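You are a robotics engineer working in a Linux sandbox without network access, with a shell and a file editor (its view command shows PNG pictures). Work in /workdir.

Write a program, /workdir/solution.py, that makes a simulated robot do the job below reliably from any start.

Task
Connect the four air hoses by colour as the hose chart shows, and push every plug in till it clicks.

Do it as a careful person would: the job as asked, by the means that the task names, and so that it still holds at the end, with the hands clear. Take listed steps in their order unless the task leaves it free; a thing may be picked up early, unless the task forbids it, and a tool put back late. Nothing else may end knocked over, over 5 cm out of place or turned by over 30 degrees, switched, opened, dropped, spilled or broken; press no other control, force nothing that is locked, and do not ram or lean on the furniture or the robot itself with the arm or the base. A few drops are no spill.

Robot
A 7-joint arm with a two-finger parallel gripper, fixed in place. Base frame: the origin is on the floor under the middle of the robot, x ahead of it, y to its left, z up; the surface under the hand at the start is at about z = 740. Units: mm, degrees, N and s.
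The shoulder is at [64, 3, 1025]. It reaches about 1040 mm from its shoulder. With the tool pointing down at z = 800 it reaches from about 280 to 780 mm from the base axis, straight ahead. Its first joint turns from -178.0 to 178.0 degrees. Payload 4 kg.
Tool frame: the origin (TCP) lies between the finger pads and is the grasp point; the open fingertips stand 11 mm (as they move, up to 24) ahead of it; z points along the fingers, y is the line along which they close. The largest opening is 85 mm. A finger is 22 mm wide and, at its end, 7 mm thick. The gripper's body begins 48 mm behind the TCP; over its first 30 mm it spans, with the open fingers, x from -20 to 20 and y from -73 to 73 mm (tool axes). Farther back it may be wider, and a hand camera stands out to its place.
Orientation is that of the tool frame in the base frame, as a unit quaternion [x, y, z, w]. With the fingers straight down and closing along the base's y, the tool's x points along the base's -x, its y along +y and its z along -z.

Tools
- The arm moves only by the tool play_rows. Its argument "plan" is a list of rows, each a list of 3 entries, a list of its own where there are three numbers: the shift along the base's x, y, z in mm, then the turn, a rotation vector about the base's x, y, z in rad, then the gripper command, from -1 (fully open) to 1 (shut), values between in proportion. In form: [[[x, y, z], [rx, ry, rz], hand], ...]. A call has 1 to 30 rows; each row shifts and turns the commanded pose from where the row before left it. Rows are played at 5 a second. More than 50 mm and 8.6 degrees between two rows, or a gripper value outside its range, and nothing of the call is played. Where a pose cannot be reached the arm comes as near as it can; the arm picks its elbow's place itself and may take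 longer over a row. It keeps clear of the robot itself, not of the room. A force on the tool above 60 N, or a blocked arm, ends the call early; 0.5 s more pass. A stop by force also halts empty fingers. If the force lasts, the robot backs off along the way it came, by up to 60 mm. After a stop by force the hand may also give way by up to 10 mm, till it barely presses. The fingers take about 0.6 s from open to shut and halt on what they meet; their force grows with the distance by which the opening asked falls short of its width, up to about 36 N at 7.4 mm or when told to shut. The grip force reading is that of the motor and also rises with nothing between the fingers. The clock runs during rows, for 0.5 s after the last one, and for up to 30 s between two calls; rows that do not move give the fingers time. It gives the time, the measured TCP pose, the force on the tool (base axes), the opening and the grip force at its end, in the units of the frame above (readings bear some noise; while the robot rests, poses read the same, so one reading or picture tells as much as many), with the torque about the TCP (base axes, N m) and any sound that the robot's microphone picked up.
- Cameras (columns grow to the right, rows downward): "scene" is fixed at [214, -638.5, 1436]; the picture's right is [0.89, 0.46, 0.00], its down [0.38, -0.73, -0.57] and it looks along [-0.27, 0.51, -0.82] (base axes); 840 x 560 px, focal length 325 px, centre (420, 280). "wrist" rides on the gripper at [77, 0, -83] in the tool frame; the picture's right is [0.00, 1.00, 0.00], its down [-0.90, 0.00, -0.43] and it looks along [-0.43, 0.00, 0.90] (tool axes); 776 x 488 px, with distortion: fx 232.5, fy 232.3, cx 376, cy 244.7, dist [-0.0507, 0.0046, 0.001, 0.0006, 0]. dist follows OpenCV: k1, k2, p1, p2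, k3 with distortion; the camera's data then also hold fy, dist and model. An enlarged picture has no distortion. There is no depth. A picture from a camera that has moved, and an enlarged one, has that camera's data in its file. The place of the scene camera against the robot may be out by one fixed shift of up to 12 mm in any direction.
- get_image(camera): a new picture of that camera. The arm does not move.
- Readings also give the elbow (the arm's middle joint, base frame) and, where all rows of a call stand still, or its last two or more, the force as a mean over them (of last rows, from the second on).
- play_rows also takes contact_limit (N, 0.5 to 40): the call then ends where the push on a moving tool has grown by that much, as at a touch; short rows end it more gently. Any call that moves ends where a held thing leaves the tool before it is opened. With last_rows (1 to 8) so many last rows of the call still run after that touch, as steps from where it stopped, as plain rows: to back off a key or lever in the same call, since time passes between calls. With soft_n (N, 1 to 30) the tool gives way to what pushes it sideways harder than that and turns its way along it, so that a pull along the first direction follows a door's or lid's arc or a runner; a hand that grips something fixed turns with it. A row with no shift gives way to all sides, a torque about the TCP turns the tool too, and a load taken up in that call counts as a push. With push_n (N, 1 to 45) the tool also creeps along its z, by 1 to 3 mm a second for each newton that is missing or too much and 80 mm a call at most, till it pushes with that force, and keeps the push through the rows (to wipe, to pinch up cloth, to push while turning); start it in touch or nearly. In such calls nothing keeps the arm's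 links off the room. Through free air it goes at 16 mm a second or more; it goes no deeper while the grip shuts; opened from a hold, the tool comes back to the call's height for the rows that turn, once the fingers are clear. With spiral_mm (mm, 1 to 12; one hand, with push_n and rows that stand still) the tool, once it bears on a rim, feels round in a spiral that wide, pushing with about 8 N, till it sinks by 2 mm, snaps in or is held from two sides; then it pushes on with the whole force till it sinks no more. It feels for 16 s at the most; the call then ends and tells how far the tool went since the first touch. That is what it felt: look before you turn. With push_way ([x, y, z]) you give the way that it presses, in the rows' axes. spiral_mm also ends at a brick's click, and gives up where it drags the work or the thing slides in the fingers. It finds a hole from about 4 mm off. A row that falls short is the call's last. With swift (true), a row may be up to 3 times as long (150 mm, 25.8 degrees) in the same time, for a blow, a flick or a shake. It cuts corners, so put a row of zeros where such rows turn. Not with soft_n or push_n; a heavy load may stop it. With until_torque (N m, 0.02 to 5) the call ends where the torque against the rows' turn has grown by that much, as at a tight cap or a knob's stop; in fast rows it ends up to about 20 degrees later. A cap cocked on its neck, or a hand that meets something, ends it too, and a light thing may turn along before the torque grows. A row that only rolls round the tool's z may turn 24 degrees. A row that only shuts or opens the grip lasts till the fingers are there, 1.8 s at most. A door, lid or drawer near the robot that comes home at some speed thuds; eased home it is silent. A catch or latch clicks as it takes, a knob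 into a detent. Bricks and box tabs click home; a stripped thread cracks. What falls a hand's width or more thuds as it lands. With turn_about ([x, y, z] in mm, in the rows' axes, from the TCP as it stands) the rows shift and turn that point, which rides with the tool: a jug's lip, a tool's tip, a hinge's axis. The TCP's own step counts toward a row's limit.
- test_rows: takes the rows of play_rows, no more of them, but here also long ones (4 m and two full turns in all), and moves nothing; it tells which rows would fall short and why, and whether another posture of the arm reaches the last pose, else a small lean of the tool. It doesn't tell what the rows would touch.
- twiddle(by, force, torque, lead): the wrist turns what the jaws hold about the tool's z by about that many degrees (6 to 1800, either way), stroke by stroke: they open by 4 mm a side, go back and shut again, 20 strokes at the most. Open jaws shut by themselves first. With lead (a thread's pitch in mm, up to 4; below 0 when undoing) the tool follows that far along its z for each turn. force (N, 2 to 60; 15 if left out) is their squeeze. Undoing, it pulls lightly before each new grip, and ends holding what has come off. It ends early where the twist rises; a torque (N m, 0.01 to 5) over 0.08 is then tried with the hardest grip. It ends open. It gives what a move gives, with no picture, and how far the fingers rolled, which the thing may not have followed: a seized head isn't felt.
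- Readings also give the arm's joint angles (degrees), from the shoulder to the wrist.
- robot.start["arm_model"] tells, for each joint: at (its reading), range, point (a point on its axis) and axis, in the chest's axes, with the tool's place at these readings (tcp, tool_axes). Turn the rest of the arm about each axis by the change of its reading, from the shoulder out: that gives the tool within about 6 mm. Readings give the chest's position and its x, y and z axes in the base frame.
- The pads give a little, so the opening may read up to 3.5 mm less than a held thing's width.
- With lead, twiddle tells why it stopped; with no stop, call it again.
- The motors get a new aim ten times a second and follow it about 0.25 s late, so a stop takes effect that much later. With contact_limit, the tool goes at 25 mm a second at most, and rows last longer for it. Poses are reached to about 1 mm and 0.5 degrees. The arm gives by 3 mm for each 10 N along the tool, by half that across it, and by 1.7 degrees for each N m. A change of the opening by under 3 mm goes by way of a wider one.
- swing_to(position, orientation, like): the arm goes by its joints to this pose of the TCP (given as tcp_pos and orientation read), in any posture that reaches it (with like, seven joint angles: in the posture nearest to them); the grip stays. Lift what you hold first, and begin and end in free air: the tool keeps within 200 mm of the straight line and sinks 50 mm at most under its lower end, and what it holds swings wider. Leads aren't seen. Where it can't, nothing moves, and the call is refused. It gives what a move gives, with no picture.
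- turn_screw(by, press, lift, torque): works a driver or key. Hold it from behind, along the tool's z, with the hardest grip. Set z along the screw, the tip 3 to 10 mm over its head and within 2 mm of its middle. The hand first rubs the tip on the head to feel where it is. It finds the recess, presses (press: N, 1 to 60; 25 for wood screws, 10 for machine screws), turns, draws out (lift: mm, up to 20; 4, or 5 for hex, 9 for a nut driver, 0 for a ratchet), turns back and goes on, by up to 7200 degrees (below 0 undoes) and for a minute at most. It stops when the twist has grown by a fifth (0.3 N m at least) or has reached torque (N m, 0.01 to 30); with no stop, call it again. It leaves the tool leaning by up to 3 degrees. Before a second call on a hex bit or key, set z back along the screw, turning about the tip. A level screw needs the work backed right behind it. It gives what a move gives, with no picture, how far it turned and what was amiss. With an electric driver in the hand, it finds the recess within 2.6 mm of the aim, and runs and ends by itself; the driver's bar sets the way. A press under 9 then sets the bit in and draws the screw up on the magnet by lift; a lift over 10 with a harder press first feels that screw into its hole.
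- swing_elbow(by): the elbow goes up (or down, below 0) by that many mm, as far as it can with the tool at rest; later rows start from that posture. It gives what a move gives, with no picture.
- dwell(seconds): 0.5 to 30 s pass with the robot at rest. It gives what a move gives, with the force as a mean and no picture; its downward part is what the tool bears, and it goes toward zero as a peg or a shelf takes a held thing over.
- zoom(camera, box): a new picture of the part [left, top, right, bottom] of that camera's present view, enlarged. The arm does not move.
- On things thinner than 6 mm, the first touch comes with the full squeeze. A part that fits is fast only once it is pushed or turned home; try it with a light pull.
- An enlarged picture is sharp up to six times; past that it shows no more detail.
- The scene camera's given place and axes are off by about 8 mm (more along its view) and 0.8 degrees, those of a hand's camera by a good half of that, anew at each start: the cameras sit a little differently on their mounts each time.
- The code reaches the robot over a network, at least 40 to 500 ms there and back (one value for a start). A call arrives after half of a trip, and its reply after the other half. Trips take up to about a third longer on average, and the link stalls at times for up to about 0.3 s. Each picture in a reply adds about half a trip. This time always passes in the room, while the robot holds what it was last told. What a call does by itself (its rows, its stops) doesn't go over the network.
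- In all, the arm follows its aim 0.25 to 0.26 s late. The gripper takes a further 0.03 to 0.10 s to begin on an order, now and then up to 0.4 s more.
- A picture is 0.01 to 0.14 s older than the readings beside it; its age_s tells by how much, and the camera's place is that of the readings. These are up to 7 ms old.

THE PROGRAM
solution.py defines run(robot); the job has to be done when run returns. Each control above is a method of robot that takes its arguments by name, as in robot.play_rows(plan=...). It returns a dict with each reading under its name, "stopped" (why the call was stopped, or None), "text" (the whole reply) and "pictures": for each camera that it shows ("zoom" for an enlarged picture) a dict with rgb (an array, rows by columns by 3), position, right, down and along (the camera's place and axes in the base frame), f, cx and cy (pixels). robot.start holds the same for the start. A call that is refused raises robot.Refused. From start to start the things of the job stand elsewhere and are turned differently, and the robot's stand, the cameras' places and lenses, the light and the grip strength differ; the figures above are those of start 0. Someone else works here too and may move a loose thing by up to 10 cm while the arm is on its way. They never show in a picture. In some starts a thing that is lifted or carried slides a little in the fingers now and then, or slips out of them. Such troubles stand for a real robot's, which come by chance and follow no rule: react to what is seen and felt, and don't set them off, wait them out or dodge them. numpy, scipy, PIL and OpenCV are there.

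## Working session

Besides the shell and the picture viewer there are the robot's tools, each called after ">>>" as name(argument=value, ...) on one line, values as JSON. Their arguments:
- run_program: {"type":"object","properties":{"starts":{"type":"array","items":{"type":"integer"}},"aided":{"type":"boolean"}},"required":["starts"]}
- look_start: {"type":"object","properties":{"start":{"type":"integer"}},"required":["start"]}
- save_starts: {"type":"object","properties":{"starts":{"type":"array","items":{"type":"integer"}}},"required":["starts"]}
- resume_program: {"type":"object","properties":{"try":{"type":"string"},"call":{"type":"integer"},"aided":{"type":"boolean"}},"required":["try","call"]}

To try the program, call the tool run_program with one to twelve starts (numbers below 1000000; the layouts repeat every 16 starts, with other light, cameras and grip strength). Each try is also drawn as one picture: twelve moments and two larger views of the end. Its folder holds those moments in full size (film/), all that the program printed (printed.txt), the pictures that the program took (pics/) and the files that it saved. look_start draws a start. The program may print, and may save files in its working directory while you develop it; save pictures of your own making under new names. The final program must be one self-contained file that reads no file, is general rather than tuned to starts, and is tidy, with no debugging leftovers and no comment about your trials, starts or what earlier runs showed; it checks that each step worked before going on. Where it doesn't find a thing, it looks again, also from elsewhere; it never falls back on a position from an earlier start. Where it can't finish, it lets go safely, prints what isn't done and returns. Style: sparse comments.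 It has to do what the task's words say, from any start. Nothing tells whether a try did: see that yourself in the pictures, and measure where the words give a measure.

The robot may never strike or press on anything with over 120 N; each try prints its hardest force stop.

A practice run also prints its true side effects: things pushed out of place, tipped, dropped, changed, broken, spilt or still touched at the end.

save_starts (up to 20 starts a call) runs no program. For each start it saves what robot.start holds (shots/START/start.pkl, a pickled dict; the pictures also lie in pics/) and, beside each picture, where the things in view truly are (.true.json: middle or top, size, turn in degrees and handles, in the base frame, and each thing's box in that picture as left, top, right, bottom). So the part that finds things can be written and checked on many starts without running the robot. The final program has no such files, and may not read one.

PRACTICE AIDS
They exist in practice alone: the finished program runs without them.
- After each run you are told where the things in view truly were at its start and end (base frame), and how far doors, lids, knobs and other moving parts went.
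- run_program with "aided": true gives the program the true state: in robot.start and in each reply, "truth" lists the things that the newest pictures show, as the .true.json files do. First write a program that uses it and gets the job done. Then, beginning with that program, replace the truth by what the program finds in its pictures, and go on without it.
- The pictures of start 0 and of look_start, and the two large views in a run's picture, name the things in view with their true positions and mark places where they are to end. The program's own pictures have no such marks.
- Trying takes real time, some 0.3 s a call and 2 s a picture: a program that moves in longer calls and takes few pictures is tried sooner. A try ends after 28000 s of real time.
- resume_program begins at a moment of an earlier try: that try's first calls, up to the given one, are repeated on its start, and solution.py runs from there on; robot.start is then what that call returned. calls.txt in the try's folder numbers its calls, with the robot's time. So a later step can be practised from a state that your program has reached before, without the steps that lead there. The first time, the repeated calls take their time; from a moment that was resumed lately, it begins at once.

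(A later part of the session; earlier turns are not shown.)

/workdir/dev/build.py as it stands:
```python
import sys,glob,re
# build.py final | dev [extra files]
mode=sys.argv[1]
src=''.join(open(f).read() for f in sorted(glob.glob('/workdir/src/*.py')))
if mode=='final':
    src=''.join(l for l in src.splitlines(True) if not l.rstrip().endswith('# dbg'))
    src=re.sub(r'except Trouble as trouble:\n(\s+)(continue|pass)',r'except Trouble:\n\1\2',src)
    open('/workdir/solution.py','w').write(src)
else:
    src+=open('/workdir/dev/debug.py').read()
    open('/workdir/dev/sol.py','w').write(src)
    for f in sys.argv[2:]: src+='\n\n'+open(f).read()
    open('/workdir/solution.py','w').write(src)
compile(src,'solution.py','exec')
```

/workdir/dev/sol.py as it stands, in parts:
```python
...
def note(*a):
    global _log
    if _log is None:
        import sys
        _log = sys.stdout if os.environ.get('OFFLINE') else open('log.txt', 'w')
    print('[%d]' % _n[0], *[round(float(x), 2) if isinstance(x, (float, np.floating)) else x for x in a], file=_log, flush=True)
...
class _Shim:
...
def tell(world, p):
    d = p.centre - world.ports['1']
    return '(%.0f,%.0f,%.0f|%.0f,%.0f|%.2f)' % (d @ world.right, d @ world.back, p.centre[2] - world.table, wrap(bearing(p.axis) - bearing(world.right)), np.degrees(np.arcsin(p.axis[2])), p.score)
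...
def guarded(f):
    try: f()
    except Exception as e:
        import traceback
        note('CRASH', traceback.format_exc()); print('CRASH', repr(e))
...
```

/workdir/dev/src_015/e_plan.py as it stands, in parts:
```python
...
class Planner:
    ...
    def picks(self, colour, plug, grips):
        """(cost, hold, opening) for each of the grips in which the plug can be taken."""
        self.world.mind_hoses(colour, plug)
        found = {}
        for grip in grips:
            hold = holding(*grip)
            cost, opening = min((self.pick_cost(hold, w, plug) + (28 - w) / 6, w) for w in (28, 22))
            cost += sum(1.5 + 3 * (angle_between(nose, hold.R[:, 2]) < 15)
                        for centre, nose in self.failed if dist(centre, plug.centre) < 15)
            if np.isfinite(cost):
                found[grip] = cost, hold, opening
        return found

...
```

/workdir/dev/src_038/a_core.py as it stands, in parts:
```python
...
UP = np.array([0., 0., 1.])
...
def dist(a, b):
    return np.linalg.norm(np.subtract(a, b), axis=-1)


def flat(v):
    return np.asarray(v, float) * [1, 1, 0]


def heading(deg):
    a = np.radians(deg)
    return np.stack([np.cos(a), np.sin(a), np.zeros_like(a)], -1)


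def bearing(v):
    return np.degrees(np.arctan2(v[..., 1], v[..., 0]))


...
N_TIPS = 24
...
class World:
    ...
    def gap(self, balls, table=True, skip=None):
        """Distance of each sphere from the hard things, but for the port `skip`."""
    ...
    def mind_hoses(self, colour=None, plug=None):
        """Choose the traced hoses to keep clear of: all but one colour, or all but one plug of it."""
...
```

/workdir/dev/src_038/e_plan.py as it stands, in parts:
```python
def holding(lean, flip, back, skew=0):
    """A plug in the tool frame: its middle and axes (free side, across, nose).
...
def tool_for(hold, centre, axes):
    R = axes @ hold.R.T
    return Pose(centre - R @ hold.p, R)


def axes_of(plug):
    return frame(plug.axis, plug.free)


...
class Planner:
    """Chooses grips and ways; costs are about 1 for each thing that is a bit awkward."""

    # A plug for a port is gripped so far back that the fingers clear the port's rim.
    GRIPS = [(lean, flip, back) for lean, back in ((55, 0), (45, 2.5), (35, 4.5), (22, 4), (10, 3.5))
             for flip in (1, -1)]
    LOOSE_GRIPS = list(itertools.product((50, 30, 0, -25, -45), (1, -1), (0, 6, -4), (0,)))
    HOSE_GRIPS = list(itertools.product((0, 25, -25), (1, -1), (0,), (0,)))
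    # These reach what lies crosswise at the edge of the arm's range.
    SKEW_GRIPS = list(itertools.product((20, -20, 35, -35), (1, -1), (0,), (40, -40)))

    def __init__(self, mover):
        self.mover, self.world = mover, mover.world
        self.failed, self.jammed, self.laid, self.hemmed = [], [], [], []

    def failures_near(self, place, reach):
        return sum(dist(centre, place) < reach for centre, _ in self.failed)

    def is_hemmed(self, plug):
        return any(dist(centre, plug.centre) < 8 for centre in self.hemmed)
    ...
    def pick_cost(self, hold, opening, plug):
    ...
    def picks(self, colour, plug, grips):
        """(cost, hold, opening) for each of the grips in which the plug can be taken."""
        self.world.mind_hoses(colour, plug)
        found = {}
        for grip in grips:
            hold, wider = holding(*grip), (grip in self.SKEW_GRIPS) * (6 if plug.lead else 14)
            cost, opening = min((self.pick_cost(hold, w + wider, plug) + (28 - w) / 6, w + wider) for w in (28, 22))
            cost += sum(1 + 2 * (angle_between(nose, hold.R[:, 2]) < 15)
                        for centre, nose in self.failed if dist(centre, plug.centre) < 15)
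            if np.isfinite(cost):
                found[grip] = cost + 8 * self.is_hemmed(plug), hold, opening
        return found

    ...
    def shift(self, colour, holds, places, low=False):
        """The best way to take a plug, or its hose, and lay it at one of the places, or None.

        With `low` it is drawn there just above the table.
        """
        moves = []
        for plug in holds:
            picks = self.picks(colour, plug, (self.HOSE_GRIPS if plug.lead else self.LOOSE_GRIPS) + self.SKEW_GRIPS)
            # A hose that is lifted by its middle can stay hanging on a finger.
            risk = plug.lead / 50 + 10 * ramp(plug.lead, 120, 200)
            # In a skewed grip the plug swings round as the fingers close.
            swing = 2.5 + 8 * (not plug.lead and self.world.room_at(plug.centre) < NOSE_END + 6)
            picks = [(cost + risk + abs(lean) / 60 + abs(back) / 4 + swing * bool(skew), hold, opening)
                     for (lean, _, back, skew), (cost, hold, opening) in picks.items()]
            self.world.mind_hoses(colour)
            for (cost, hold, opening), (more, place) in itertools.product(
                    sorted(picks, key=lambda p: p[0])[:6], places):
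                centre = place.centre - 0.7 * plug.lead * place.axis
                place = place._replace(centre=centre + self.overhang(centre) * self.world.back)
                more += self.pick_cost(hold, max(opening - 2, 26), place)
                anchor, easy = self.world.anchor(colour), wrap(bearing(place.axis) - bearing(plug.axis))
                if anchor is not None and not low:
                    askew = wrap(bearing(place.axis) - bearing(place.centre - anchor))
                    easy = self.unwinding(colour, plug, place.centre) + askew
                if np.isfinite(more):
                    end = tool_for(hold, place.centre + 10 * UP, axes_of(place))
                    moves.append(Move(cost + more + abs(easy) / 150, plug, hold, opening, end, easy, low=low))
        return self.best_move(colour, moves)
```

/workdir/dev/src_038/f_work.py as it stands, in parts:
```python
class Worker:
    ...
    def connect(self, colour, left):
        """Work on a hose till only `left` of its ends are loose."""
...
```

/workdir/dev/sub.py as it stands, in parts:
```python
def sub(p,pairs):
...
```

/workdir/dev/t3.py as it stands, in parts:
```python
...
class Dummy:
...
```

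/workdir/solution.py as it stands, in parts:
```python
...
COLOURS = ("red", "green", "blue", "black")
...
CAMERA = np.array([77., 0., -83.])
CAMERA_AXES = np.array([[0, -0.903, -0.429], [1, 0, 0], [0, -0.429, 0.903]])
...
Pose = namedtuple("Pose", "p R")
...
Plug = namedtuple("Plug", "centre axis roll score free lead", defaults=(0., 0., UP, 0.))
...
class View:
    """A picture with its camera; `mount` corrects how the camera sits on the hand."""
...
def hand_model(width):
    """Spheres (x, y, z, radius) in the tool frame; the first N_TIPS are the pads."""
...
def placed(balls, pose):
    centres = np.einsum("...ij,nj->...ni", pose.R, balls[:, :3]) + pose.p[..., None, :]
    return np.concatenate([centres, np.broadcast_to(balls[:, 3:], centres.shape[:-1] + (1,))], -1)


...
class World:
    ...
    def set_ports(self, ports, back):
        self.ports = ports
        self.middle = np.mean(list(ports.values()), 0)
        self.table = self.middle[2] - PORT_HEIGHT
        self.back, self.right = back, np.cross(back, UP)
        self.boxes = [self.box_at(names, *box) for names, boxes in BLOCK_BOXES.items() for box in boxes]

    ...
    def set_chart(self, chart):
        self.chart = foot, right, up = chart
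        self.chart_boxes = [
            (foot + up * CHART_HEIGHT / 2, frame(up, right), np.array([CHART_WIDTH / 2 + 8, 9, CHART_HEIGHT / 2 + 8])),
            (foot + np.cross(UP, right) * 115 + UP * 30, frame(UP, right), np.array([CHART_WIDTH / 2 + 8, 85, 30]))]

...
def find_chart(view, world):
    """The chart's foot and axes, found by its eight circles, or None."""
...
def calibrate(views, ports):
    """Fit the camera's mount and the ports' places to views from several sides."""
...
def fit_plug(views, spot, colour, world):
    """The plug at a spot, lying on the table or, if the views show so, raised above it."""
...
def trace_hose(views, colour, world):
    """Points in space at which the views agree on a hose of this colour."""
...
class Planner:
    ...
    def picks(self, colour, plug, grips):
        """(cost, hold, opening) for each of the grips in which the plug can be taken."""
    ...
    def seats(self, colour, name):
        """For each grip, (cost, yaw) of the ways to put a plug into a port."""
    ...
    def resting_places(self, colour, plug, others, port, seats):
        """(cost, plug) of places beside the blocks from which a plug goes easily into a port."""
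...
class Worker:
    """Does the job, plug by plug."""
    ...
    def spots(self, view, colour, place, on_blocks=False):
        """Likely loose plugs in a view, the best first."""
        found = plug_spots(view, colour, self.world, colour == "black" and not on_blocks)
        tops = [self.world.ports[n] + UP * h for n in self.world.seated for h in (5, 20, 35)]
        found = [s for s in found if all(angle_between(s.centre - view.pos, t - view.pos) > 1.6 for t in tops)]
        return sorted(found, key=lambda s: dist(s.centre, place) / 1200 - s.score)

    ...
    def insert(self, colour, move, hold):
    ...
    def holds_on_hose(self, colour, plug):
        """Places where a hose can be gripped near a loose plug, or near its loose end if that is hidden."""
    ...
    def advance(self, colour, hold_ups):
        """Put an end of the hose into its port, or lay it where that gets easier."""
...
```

```bash
cd /workdir; cat dev/t3.py; ls runs/031_start138 | grep -E "snap|world" | tr '\n' ' '; cat runs/039_start186/pics/728_wrist.json; ls runs/039_start186/pics | grep png | head -30 | tr '\n' ' '; sed -n '/def room_at/,/def floor_under/p' solution.py
```

```text
import os,sys,glob,pickle,time
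os.environ['OFFLINE']='1'
sys.path.insert(0,'/workdir/dev')
import sol
from sol import *
def load_world(d):
    w=pickle.load(open(glob.glob(d+'/world_*.pkl')[0],'rb'))
    W=World(np.array([64,3,1025.]));W.set_ports(w['ports'],w['back']);W.set_chart(w['chart'])
    return W,w['mount']
if __name__=='__main__':
  for d in sys.argv[1:]:
    W,mount=load_world(d)
    for f in sorted(glob.glob(d+'/side_*.pkl')):
        o,P=pickle.load(open(f,'rb'))
        V={k:View(p,h,mount) for k,(p,h) in o.items()}
        for c in P:
            t=time.time();sp=plug_spots(V['wide'],c,W,c=='black');t=time.time()-t
            print(d[-8:],c,'spots',[(round(float(s.score),2),round(float(dist(P[c],s.centre).min()),1)) for s in sp[:6]],'%.1fs'%t)
            for s in sp[:4]:
                if dist(P[c],s.centre).min()>10: continue
                t=time.time()
                p0=Patch(V[c+'0'],s.centre,c);p1=Patch(V[c+'1'],s.centre,c)
                sol.VERBOSE=False
                a=fit_plug([p0],s._replace(centre=s.centre-UP*0.7))
                a2=fit_plug([p0],a._replace(axis=-a.axis),1,either_way=False)
                b=fit_plug([p0,p1],a,1.,4.,3.,False)
                T=P[c][dist(P[c],s.centre).argmin()]
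                print('   one',a.centre+a.axis-T,'%.1f r%.0f s%.2f/%.2f'%(bearing(a.axis),a.roll%60,a.score,a2.score),' two',b.centre+b.axis-T,'%.1f p%.1f r%.0f s%.2f'%(bearing(b.axis),np.degrees(b.axis[2]),b.roll%60,b.score),'%.1fs'%(time.time()-t))
def draw(view,plugs,centre=None,half=35,step=0.2):
    c=plugs[0].centre if centre is None else centre
    ax=frame(c-view.pos,view.axes[:,0]);rg=dist(c,view.pos)
    im=view.cut(grid(c,ax[:,0],-ax[:,1],half,half,step)).copy()
    def L(p):
        q=(p-view.pos)@ax;return tuple(((q[:2]*rg/q[2]+half)/step).round().astype(int).tolist())
    for p,col in zip(plugs,[(255,255,0),(255,0,255),(0,255,255)]):
        s=unit(np.cross(p.axis,p.free));u=np.cross(s,p.axis)
        C=[np.cos(np.radians(p.roll+60*k))*s+np.sin(np.radians(p.roll+60*k))*u for k in range(7)]
        si=unit(view.pos-p.centre)
        for k in range(6):
            if (C[k]+C[k+1])@si>0:
                q=[p.centre+e*p.axis*12+8.08*C[j] for e,j in ((-1,k),(1,k),(1,k+1),(-1,k+1))]
                cv2.polylines(im,[np.array([L(x) for x in q])],True,col,1)
        cv2.circle(im,L(p.centre+24*p.axis),3,col,-1)
    return im
COL={'red':(255,0,0),'green':(0,200,0),'blue':(0,80,255),'black':(255,0,255)}
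def load_inspect(f):
    W,mount=load_world(os.path.dirname(f));d=pickle.load(open(f,'rb'))
    W.seated=d['seated']
    return W,d,[View(p,h,mount) for p,h in d['views']],[(Plug(*s),[View(p,h,mount) for p,h in z]) for s,z in d['close']]
def show_cloud(W,views,traces,size=(776,488)):
    pts=grid(flat(W.middle)+UP*(W.table+8),W.right,W.back,465,292,1.2)
    top=views[0].cut(pts)[:488,:776].copy()//2+100
    side=np.full((200,776,3),230,np.uint8);side[190]=0;side[190-int(57/1.2)]=160
    for c,P in traces.items():
        u=(P-W.middle)@W.right;v=(P-W.middle)@W.back;z=P[:,2]-W.table
        for a,b,h in zip(u,v,z):
            cv2.circle(top,(int((a+465)/1.2),int((292-b)/1.2)),1,COL[c],-1);cv2.circle(side,(int((a+465)/1.2),int(190-h/1.7)),1,COL[c],-1)
    return np.vstack([top,side])
class Dummy:
    class Refused(Exception): pass
def offline(f):
    d=os.path.dirname(f);r=Dummy();r.start=pickle.load(open(d+'/start.pkl','rb'))
    w=Worker(r);o=pickle.load(open(glob.glob(d+'/world_*.pkl')[0],'rb'))
    W=w.world;W.set_ports(o['ports'],o['back']);W.set_chart(o['chart']);w.links=o['links'];w.mover.mount=o['mount']
    _,i,views,close=load_inspect(f);W.seated=i['seated']
    W.traces={c:trace_hose(views,c,W) for c in COLOURS}
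    w.mover.state=dict(r.start);w.mover.state['joint angles']=i['joints'];w.mover.state['width']=28
    plugs=[fit_plug(z,s,i['colour'],W) for s,z in close]
    return w,i['colour'],[p for p in plugs if p.score>0.5]
snap_045.pkl snap_074.pkl snap_105.pkl snap_143.pkl snap_176.pkl snap_205.pkl snap_246.pkl snap_279.pkl snap_309.pkl snap_347.pkl snap_387.pkl snap_427.pkl snap_447.pkl snap_481.pkl world_045.pkl {"position": [411.1, -634.2, 1114.5], "right": [-0.3359, -0.9251, -0.1774], "down": [-0.9417, 0.3344, 0.039], "along": [0.0232, 0.1801, -0.9834], "f": 232.5, "cx": 376.0, "cy": 244.7, "fy": 232.3, "dist": [-0.0507, 0.0046, 0.001, 0.0006, 0], "model": "radial", "age_s": 0.025}000_scene.png 000_wrist.png 003_wrist.png 007_zoom.png 010_zoom.png 016_zoom.png 020_zoom.png 021_zoom.png 025_zoom.png 026_zoom.png 031_zoom.png 032_zoom.png 036_zoom.png 037_zoom.png 044_zoom.png 045_zoom.png 049_zoom.png 050_zoom.png 053_wrist.png 054_zoom.png 055_zoom.png 057_wrist.png 059_zoom.png 060_zoom.png 064_wrist.png 065_zoom.png 066_zoom.png 072_zoom.png 089_wrist.png 092_wrist.png     def room_at(self, point):
        return float(self.gap(np.r_[point, 0], table=False))

    def floor_under(self, point, reach):
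```

```bash
cd /workdir; python3 dev/build.py dev; cp dev/final_039.py solution.py; cat > dev/t6.py <<'E'
import sys,json; sys.path.insert(0,'/workdir/dev')
from t3 import *
D='/workdir/runs/039_start186/pics/'
def V(n,mount=np.zeros(6)):
    f=glob.glob(D+'%03d_*.png'%n)[0]; p=json.load(open(f[:-3]+'json')); p['rgb']=np.array(Image.open(f).convert('RGB'))
    for k in ('position','right','down','along'): p[k]=np.array(p[k])
    R=np.column_stack([p['right'],p['down'],p['along']])@CAMERA_AXES.T
    return View(p,placed(hand_model(28),Pose(p['position']-R@CAMERA,R)),mount)
def make():
    r=Dummy();r.start=pickle.load(open('/workdir/shots/186/start.pkl','rb'))
    w=Worker(r);o=pickle.load(open('/workdir/runs/031_start138/world_045.pkl','rb'));W=w.world
    if not os.path.exists('/tmp/c186.pkl'):
        mount,ports,good=calibrate([V(n) for n in (20,21,25,26,31,32,36,37,44,45,49,50)],o['ports']);print(good,mount)
        W.set_ports(ports,o['back']);chart=find_chart(V(16,mount),W);W.set_chart(chart)
        W.seated={n:c for c,l in o['links'].items() for n in l if n!='B'}
        views=[V(n,mount) for n in (728,731,734)]
        W.traces={c:trace_hose(views,c,W) for c in COLOURS}
        s=w.spots(views[0],'black',np.array([450,-660,747.]))[0]
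        p=fit_plug([V(n,mount) for n in (729,732,735)],s,'black',W)
        pickle.dump((mount,ports,chart,W.seated,W.traces,tuple(p)),open('/tmp/c186.pkl','wb'))
    mount,ports,chart,seated,traces,p=pickle.load(open('/tmp/c186.pkl','rb'))
    W.set_ports(ports,o['back']);W.set_chart(chart);W.seated=seated;W.traces=traces;w.links=o['links']
    w.mover.state=dict(r.start);w.mover.state['width']=28
    w.trace_more=lambda p:0;sol.snapshot=lambda w:0
    def perform(colour,move):
        note("PLAN", colour, move.port, "cost", move.cost, "lean", round(np.degrees(np.arcsin(move.hold.R[2, 2]))), "flip", int(np.sign(move.hold.R[0, 2])), "lead", move.plug.lead, "from", tell(w.world, move.plug), "to", tell(w.world, Plug(move.end.p + move.end.R @ move.hold.p, (move.end.R @ move.hold.R)[:, 0 if move.port else 2])), "easy", round(move.easy), "top", round(max(q.p[2] for q in move.way.poses) - w.world.middle[2]))
    w.perform=perform
    return w,Plug(*p)
if __name__=='__main__':
    w,p=make();P=w.planner;print(tell(w.world,p),p.centre,w.world.shoulder)
    w.last_seen['black']=p.centre;w.find=lambda c:[p]
    for name in ('GRIPS','LOOSE_GRIPS','SKEW_GRIPS'):
        print(name,{g:round(float(v[0]),1) for g,v in P.picks('black',p,getattr(P,name)).items()})
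    bm=P.best_move
    def spy(c,moves):
        b=bm(c,moves);print('moves',len(moves),b and b.cost);return b
    P.best_move=spy
    print('holds',[(h.lead,tell(w.world,h)) for h in w.holds_on_hose('black',p)])
    print('places',[(round(c,1),tell(w.world,q)) for c,q in P.resting_places('black',p,[],w.world.ports['B'],P.seats('black','B'))])
    t=time.time()
    try: w.advance('black',0)
    except Trouble as e: print('T',e)
    print(time.time()-t)
E
python3 dev/t6.py
```

```text
[0] calibration [-1.87 -0.03  0.42] [-0.2  -0.11  0.28] z 796.66 err [0.2  0.58 1.64] [7 8 8 7 4 5 4 3] 1.83
True [-1.87 -0.03  0.42 -0.   -0.    0.  ]
[0] chart [ 686.35 -515.19  740.19] -28.15 [0.87 0.88 0.83 0.87 0.94 0.92 0.89 0.86]
(260,58,7|1,0|0.62) [ 469.5  -667.55  747.18] [  60.1   -0.1 1024.6]
GRIPS {}
LOOSE_GRIPS {}
SKEW_GRIPS {}
holds [(38.0, '(222,58,7|1,0|0.00)')]
places [(np.float64(0.0), '(398,-21,7|14,0|0.00)'), (np.float64(0.1), '(438,-21,7|14,0|0.00)'), (np.float64(1.0), '(398,19,7|14,0|0.00)'), (np.float64(1.0), '(358,-141,7|-16,0|0.00)'), (np.float64(1.2), '(358,-101,7|-16,0|0.00)'), (np.float64(1.4), '(398,-101,7|-16,0|0.00)'), (np.float64(1.5), '(358,-181,7|-46,0|0.00)'), (np.float64(1.6), '(438,19,7|14,0|0.00)')]
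moves 0 None
moves 0 None
moves 0 None
[0] shift None drag None
[0] direct None least 0.83 shift None
T the black plug cannot be reached
0.9016928672790527
```

```bash
cd /workdir; cat > dev/t7.py <<'E'
from t6 import *
w,p=make();P=w.planner;W=w.world
def why(hold,opening,plug):
    pose=tool_for(hold,plug.centre,axes_of(plug))
    way = placed(hand_model(opening), pose) + np.outer([0, 15, 35, 70], [0, 0, 1, 0])[:, None]
    room, height = W.gap(way, table=False), way[..., 2] - way[..., 3] - W.table
    pads, rest = room[:, :N_TIPS].min(), min(room[:, N_TIPS:].min(), height[:, N_TIPS:].min())
    d = np.linalg.norm(pose.p - w.mover.arm.hand * pose.R[:, 2] - W.shoulder)-w.mover.arm.upper-w.mover.arm.fore
    c=P.pick_cost(hold,opening,plug)
    return '%4.0f%s%s%s%5s'%(d,'p' if pads<.5 else ' ','r' if rest<2.5 else ' ','h' if height.min()<-1.5 else ' ','%.1f'%c if np.isfinite(c) else '-')
W.mind_hoses('black',p)
print(w.mover.arm.low,w.mover.arm.high, w.mover.start['arm_model']['range'])
for flip in (1,-1):
  print('flip',flip,'skews',(-40,-20,0,20,40))
  for lean in range(-70,71,10):
    print('%4d'%lean,' | '.join(why(holding(lean,flip,0,s),22+abs(s)*0.35,p) for s in (-40,-20,0,20,40)))
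E
python3 dev/t7.py
```

```text
[-175. -126. -175.   16. -175. -117. -175.] [175. 126. 175. 145. 175. 117. 175.] [[-175.0, 175.0], [-126.0, 126.0], [-175.0, 175.0], [2.0, 145.0], [-175.0, 175.0], [-117.0, 117.0], [-175.0, 175.0]]
flip 1 skews (-40, -20, 0, 20, 40)
 -70  325 rh    - |  268 rh    - |  189 rh    - |   95 rh    - |   -8 rh    -
 -60  297 rh    - |  243 rh    - |  169 rh    - |   80 rh    - |  -16 rh    -
 -50  264       - |  215       - |  148       - |   67       - |  -19     2.2
 -40  227       - |  184       - |  126       - |   57       - |  -15     1.7
 -30  186       - |  151       - |  105       - |   50       - |   -6       -
 -20  142       - |  117       - |   84       - |   47       - |    8       -
 -10   96       - |   83       - |   66       - |   46       - |   27       -
   0   49       - |   49       - |   49       - |   49       - |   49       -
  10    4       - |   18       - |   37       - |   56       - |   75       -
  20  -39 r     - |   -9 r     - |   28       - |   66       - |  102       -
  30  -78 r     - |  -32 r     - |   23       - |   79       - |  130       -
  40 -111 r     - |  -50 r     - |   22       - |   93 r     - |  157 r     -
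  50 -136 r     - |  -60 r     - |   26 r     - |  110 r     - |  184 r     -
  60 -150 r     - |  -63 r     - |   33 r     - |  127 r     - |  209 r     -
  70 -152 rh    - |  -58 rh    - |   45 rh    - |  145 rh    - |  232 rh    -
flip -1 skews (-40, -20, 0, 20, 40)
 -70  325 rh    - |  268 rh    - |  189 rh    - |   95 rh    - |   -8 rh    -
 -60  297       - |  243       - |  169       - |   80       - |  -16     1.4
 -50  264       - |  215       - |  148       - |   67       - |  -19     1.3
 -40  227       - |  184       - |  126       - |   57       - |  -15     1.7
 -30  186       - |  151       - |  105       - |   50       - |   -6       -
 -20  142       - |  117       - |   84       - |   47       - |    8       -
 -10   96       - |   83       - |   66       - |   46       - |   27       -
   0   49       - |   49       - |   49       - |   49       - |   49       -
  10    4 r     - |   18 r     - |   37       - |   56       - |   75       -
  20  -39 r     - |   -9 r     - |   28       - |   66       - |  102       -
  30  -78 r     - |  -32 r     - |   23       - |   79       - |  130       -
  40 -111 r     - |  -50 r     - |   22 r     - |   93 r     - |  157 r     -
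  50 -136 r     - |  -60 r     - |   26 r     - |  110 r     - |  184 r     -
  60 -150 rh    - |  -63 rh    - |   33 rh    - |  127 rh    - |  209 rh    -
  70 -152 rh    - |  -58 rh    - |   45 rh    - |  145 rh    - |  232 rh    -
```

```bash
cd /workdir; cat > dev/t8.py <<'E'
from t6 import *
w,p=make();P=w.planner;W=w.world;W.hoses=None
base=P.LOOSE_GRIPS+P.SKEW_GRIPS
A=list(itertools.product((50,-50),(1,-1),(0,),(40,-40)))
B=list(itertools.product((35,-35,50,-50),(1,-1),(0,),(20,-20)))
def ok(G,plug): return any(np.isfinite(P.pick_cost(holding(*g),22+0.35*abs(g[3]),plug)) for g in G)
print('of 8 headings without a grip: now / +lean50 / +skew20')
for v in (160,120,80,40,0):
    row=[]
    for u in (-330,-280,-230,-180,180,230,280,330):
        c=flat(W.middle)+W.right*u+W.back*v+UP*(W.table+7);n=[0,0,0]
        for h in range(0,360,45):
            q=Plug(c,heading(float(h+bearing(W.right))))
            if not ok(base,q):
                n[0]+=1
                if not ok(A,q):
                    n[1]+=1;n[2]+=not ok(B,q)
        row.append('%3.0f:%d/%d/%d'%(dist(flat(c),flat(W.shoulder)),*n))
    print('%4d'%v,'  '.join(row))
E
time python3 dev/t8.py
```

```text
of 8 headings without a grip: now / +lean50 / +skew20
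 160 840:8/8/8  823:8/8/8  808:8/8/8  797:8/8/8  805:0/0/0  819:0/0/0  835:0/0/0  854:0/0/0
 120 803:2/2/2  785:2/2/2  770:2/0/0  758:0/0/0  766:0/0/0  781:0/0/0  798:0/0/0  818:0/0/0
  80 766:0/0/0  748:0/0/0  732:0/0/0  719:0/0/0  728:0/0/0  743:0/0/0  761:0/0/0  782:0/0/0
  40 730:0/0/0  710:0/0/0  693:0/0/0  680:0/0/0  689:0/0/0  705:0/0/0  724:0/0/0  746:0/0/0
   0 694:0/0/0  673:0/0/0  655:0/0/0  641:0/0/0  651:0/0/0  668:0/0/0  688:0/0/0  711:0/0/0
real	0m4.012s
user	0m3.836s
sys	0m0.106s
```

```bash
cd /workdir; sed -i 's/range(0,360,45)/range(0,360,15)/; s/of 8 head/of 24 head/; s/for v in (160,120,80,40,0)/for v in (200,180,160,150,140,130,120,100,80)/; s/for u in (-330,-280,-230,-180,180,230,280,330)/for u in (-400,-330,-280,-230,-180,-160,140,160,175,200,230,280,330)/' dev/t8.py; time python3 dev/t8.py
```

```text
of 24 headings without a grip: now / +lean50 / +skew20
 200 905:20/12/10  877:24/24/24  861:24/24/24  847:24/24/24  836:24/24/24  832:24/24/24  835:3/3/0  839:2/0/0  843:2/0/0  849:2/0/0  857:2/0/0  873:4/0/0  891:8/4/4
 180 887:11/8/8  859:24/24/24  842:24/24/24  828:24/24/24  816:24/24/24  813:24/24/24  816:2/2/2  820:2/2/2  823:4/4/2  829:2/0/0  838:2/0/0  854:2/0/0  873:4/0/0
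 160 869:6/4/4  840:21/21/21  823:24/24/24  808:24/24/24  797:24/24/24  793:23/23/23  796:14/12/12  800:2/2/0  804:0/0/0  810:0/0/0  819:0/0/0  835:0/0/0  854:4/0/0
 150 860:4/2/2  831:20/20/18  813:24/24/24  799:24/24/24  787:17/15/15  783:23/23/23  786:21/21/19  791:7/5/3  794:0/0/0  801:0/0/0  809:0/0/0  826:0/0/0  845:2/0/0
 140 851:2/0/0  822:16/14/12  804:24/24/24  789:22/22/22  777:10/10/10  773:11/10/10  777:22/20/16  781:9/9/6  784:2/0/0  791:0/0/0  800:0/0/0  817:0/0/0  836:0/0/0
 130 842:2/0/0  812:14/10/8  795:24/24/24  780:16/14/14  767:0/0/0  764:9/8/6  767:22/20/16  771:13/11/9  775:0/0/0  781:0/0/0  790:0/0/0  807:0/0/0  827:0/0/0
 120 833:0/0/0  803:6/6/6  785:11/9/9  770:6/2/2  758:0/0/0  754:10/10/8  757:24/24/24  761:15/15/13  765:0/0/0  772:0/0/0  781:0/0/0  798:0/0/0  818:0/0/0
 100 815:0/0/0  785:0/0/0  766:0/0/0  751:0/0/0  738:0/0/0  734:7/7/7  737:18/18/14  742:18/18/16  746:1/1/1  753:0/0/0  762:0/0/0  780:0/0/0  800:0/0/0
  80 798:0/0/0  766:0/0/0  748:0/0/0  732:0/0/0  719:0/0/0  714:8/8/8  718:16/14/10  723:16/16/14  726:2/2/2  733:0/0/0  743:0/0/0  761:0/0/0  782:0/0/0
real	0m49.925s
user	0m48.526s
sys	0m0.182s
```

```bash
cd /workdir; python3 - <<'E'
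import sys; sys.path.insert(0,'dev')
from sub import sub
sub('src/e_plan.py',[
("""(1, -1), (0,), (40, -40)))
""","""(1, -1), (0,), (40, -40)))
    SPARE_GRIPS = list(itertools.product((40, -40, 50, -50), (1, -1), (0,), (20, -20, 40, -40)))
"""),
("""            hold, wider = holding(*grip), (grip in self.SKEW_GRIPS) * (6 if plug.lead else 14)
""","""            hold = holding(*grip)
            wider = round(abs(hold.R[1, 2]) * (9.5 if plug.lead else 22))
"""),
("""self.LOOSE_GRIPS) + self.SKEW_GRIPS)
""","""self.LOOSE_GRIPS) + self.SKEW_GRIPS)
            picks = picks or self.picks(colour, plug, self.SPARE_GRIPS)
""")])
E
cp /tmp/c186.pkl dev/c186.pkl
cat > /tmp/r.py <<'E'
def run(robot):
    def f():
        w = Worker(_Shim(robot, pickle.load(open('/workdir/shots/186/start.pkl', 'rb'))))
        o = pickle.load(open('/workdir/runs/031_start138/world_045.pkl', 'rb'))
        mount, ports, chart, seated, traces, p = pickle.load(open('/workdir/dev/c186.pkl', 'rb'))
        W = w.world
        W.set_ports(ports, o['back']); W.set_chart(chart); W.seated = seated; W.traces = traces; W.mind_hoses()
        w.links = o['links']; w.mover.mount = mount; w.mover.state = robot.start; w.mover.opening = 28
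        w.last_seen['black'] = p[0]
        w.connect('black', 0)
    guarded(f)
E
python3 dev/build.py dev /tmp/r.py; python3 dev/t6.py | tail -8; sed -n '664,690p' runs/039_start186/calls.txt | tr '\n' ';'
```

```text
SKEW_GRIPS {}
holds [(38.0, '(222,58,7|1,0|0.00)')]
places [(np.float64(0.0), '(398,-21,7|14,0|0.00)'), (np.float64(0.1), '(438,-21,7|14,0|0.00)'), (np.float64(1.0), '(398,19,7|14,0|0.00)'), (np.float64(1.0), '(358,-141,7|-16,0|0.00)'), (np.float64(1.2), '(358,-101,7|-16,0|0.00)'), (np.float64(1.4), '(398,-101,7|-16,0|0.00)'), (np.float64(1.5), '(358,-181,7|-46,0|0.00)'), (np.float64(1.6), '(438,19,7|14,0|0.00)')]
moves 0 None
moves 16 6.995987081121581
[0] direct None least 0.83 shift 7.0
[0] PLAN black None cost 7.0 lean -36 flip -1 lead 0.0 from (260,58,7|1,0|0.62) to (358,-141,17|-16,-0|0.00) easy -16 top 30
0.9479193687438965
664 1481.6 s play_rows;665 1485.9 s play_rows;666 1487.2 s play_rows;667 1489.2 s swing_to;668 1489.5 s get_image;669 1490.3 s zoom;670 1494.2 s swing_to;671 1494.5 s get_image;672 1495.0 s zoom;673 1498.7 s swing_to;674 1498.9 s get_image;675 1499.3 s zoom;676 1505.6 s swing_to;677 1509.7 s swing_to;678 1510.0 s get_image;679 1514.0 s swing_to;680 1514.3 s get_image;681 1516.7 s swing_to;682 1517.0 s get_image;683 1521.7 s swing_to;684 1521.9 s get_image;685 1522.7 s zoom;686 1525.8 s swing_to;687 1526.1 s get_image;688 1526.5 s zoom;689 1530.2 s swing_to;690 1533.7 s swing_to;
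```

>>> resume_program(try="039_start186", call=666)

```text
start 186: the program ran to its end; ended at 1651 s after 62 calls; force stops 0; side effects: none; picture: runs/041_start186/film.png
truly, at the start (base frame, mm): blue air hose middle [804.0, -292.0, 743.0]; blue hose plug middle [687.0, -323.0, 747.0], turned 27.0 degrees; blue hose plug middle [707.0, -363.0, 747.0], turned 26.0 degrees; red air hose middle [680.0, -121.0, 743.0]; red hose plug middle [592.0, -203.0, 747.0], turned 79.0 degrees; red hose plug middle [628.0, -229.0, 747.0], turned 51.0 degrees; green air hose middle [191.0, -509.0, 743.0]; green hose plug middle [268.0, -416.0, 747.0], turned 38.0 degrees; green hose plug middle [296.0, -451.0, 747.0], turned 5.0 degrees; black air hose middle [324.0, -717.0, 743.0]; black hose plug middle [365.0, -604.0, 747.0], turned 57.0 degrees; black hose plug middle [404.0, -627.0, 747.0], turned 24.0 degrees
truly, at the end (base frame, mm): blue air hose middle [497.0, -483.0, 822.0]; blue hose plug middle [392.0, -435.0, 807.0], turned -46.0 degrees; blue hose plug middle [611.0, -441.0, 807.0], turned 70.0 degrees; red air hose middle [592.0, -391.0, 811.0]; red hose plug middle [522.0, -303.0, 807.0], turned 10.0 degrees; red hose plug middle [569.0, -484.0, 807.0], turned 178.0 degrees; green air hose middle [468.0, -466.0, 809.0]; green hose plug middle [526.0, -526.0, 807.0], turned 29.0 degrees; green hose plug middle [349.0, -477.0, 807.0], turned -72.0 degrees; black air hose middle [480.0, -476.0, 826.0]; black hose plug middle [483.0, -569.0, 807.0], turned -18.0 degrees; black hose plug middle [480.0, -346.0, 807.0], turned -120.0 degrees
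```

```bash
cd /workdir; python3 dev/brief.py runs/041_start186; cp -r src dev/src_041; python3 dev/build.py final; cp solution.py dev/final_042.py; diff dev/final_039.py solution.py; awk 'length>120' solution.py; grep -nE "note\(|keep\(|dbg|FORCE|snapshot|trace\(|pickle|open\(|truth|tell\(" solution.py; md5sum solution.py
```

```text
== runs/041_start186
[9] P black - 7.1 -36/-1 from (260,58,7|1|0.72) to (358,-141,17|-16)
[37] P black B 4.42 35/-1 from (348,-137,7|-43|0.63) to (24,-160,91|-46) OK
1384a1385
>     SPARE_GRIPS = list(itertools.product((40, -40, 50, -50), (1, -1), (0,), (20, -20, 40, -40)))
1422c1423,1424
<             hold, wider = holding(*grip), (grip in self.SKEW_GRIPS) * (6 if plug.lead else 14)
---
>             hold = holding(*grip)
>             wider = round(abs(hold.R[1, 2]) * (9.5 if plug.lead else 22))
1711a1714
>             picks = picks or self.picks(colour, plug, self.SPARE_GRIPS)
6597086f4981b788433eb49d65097cb9  solution.py
```

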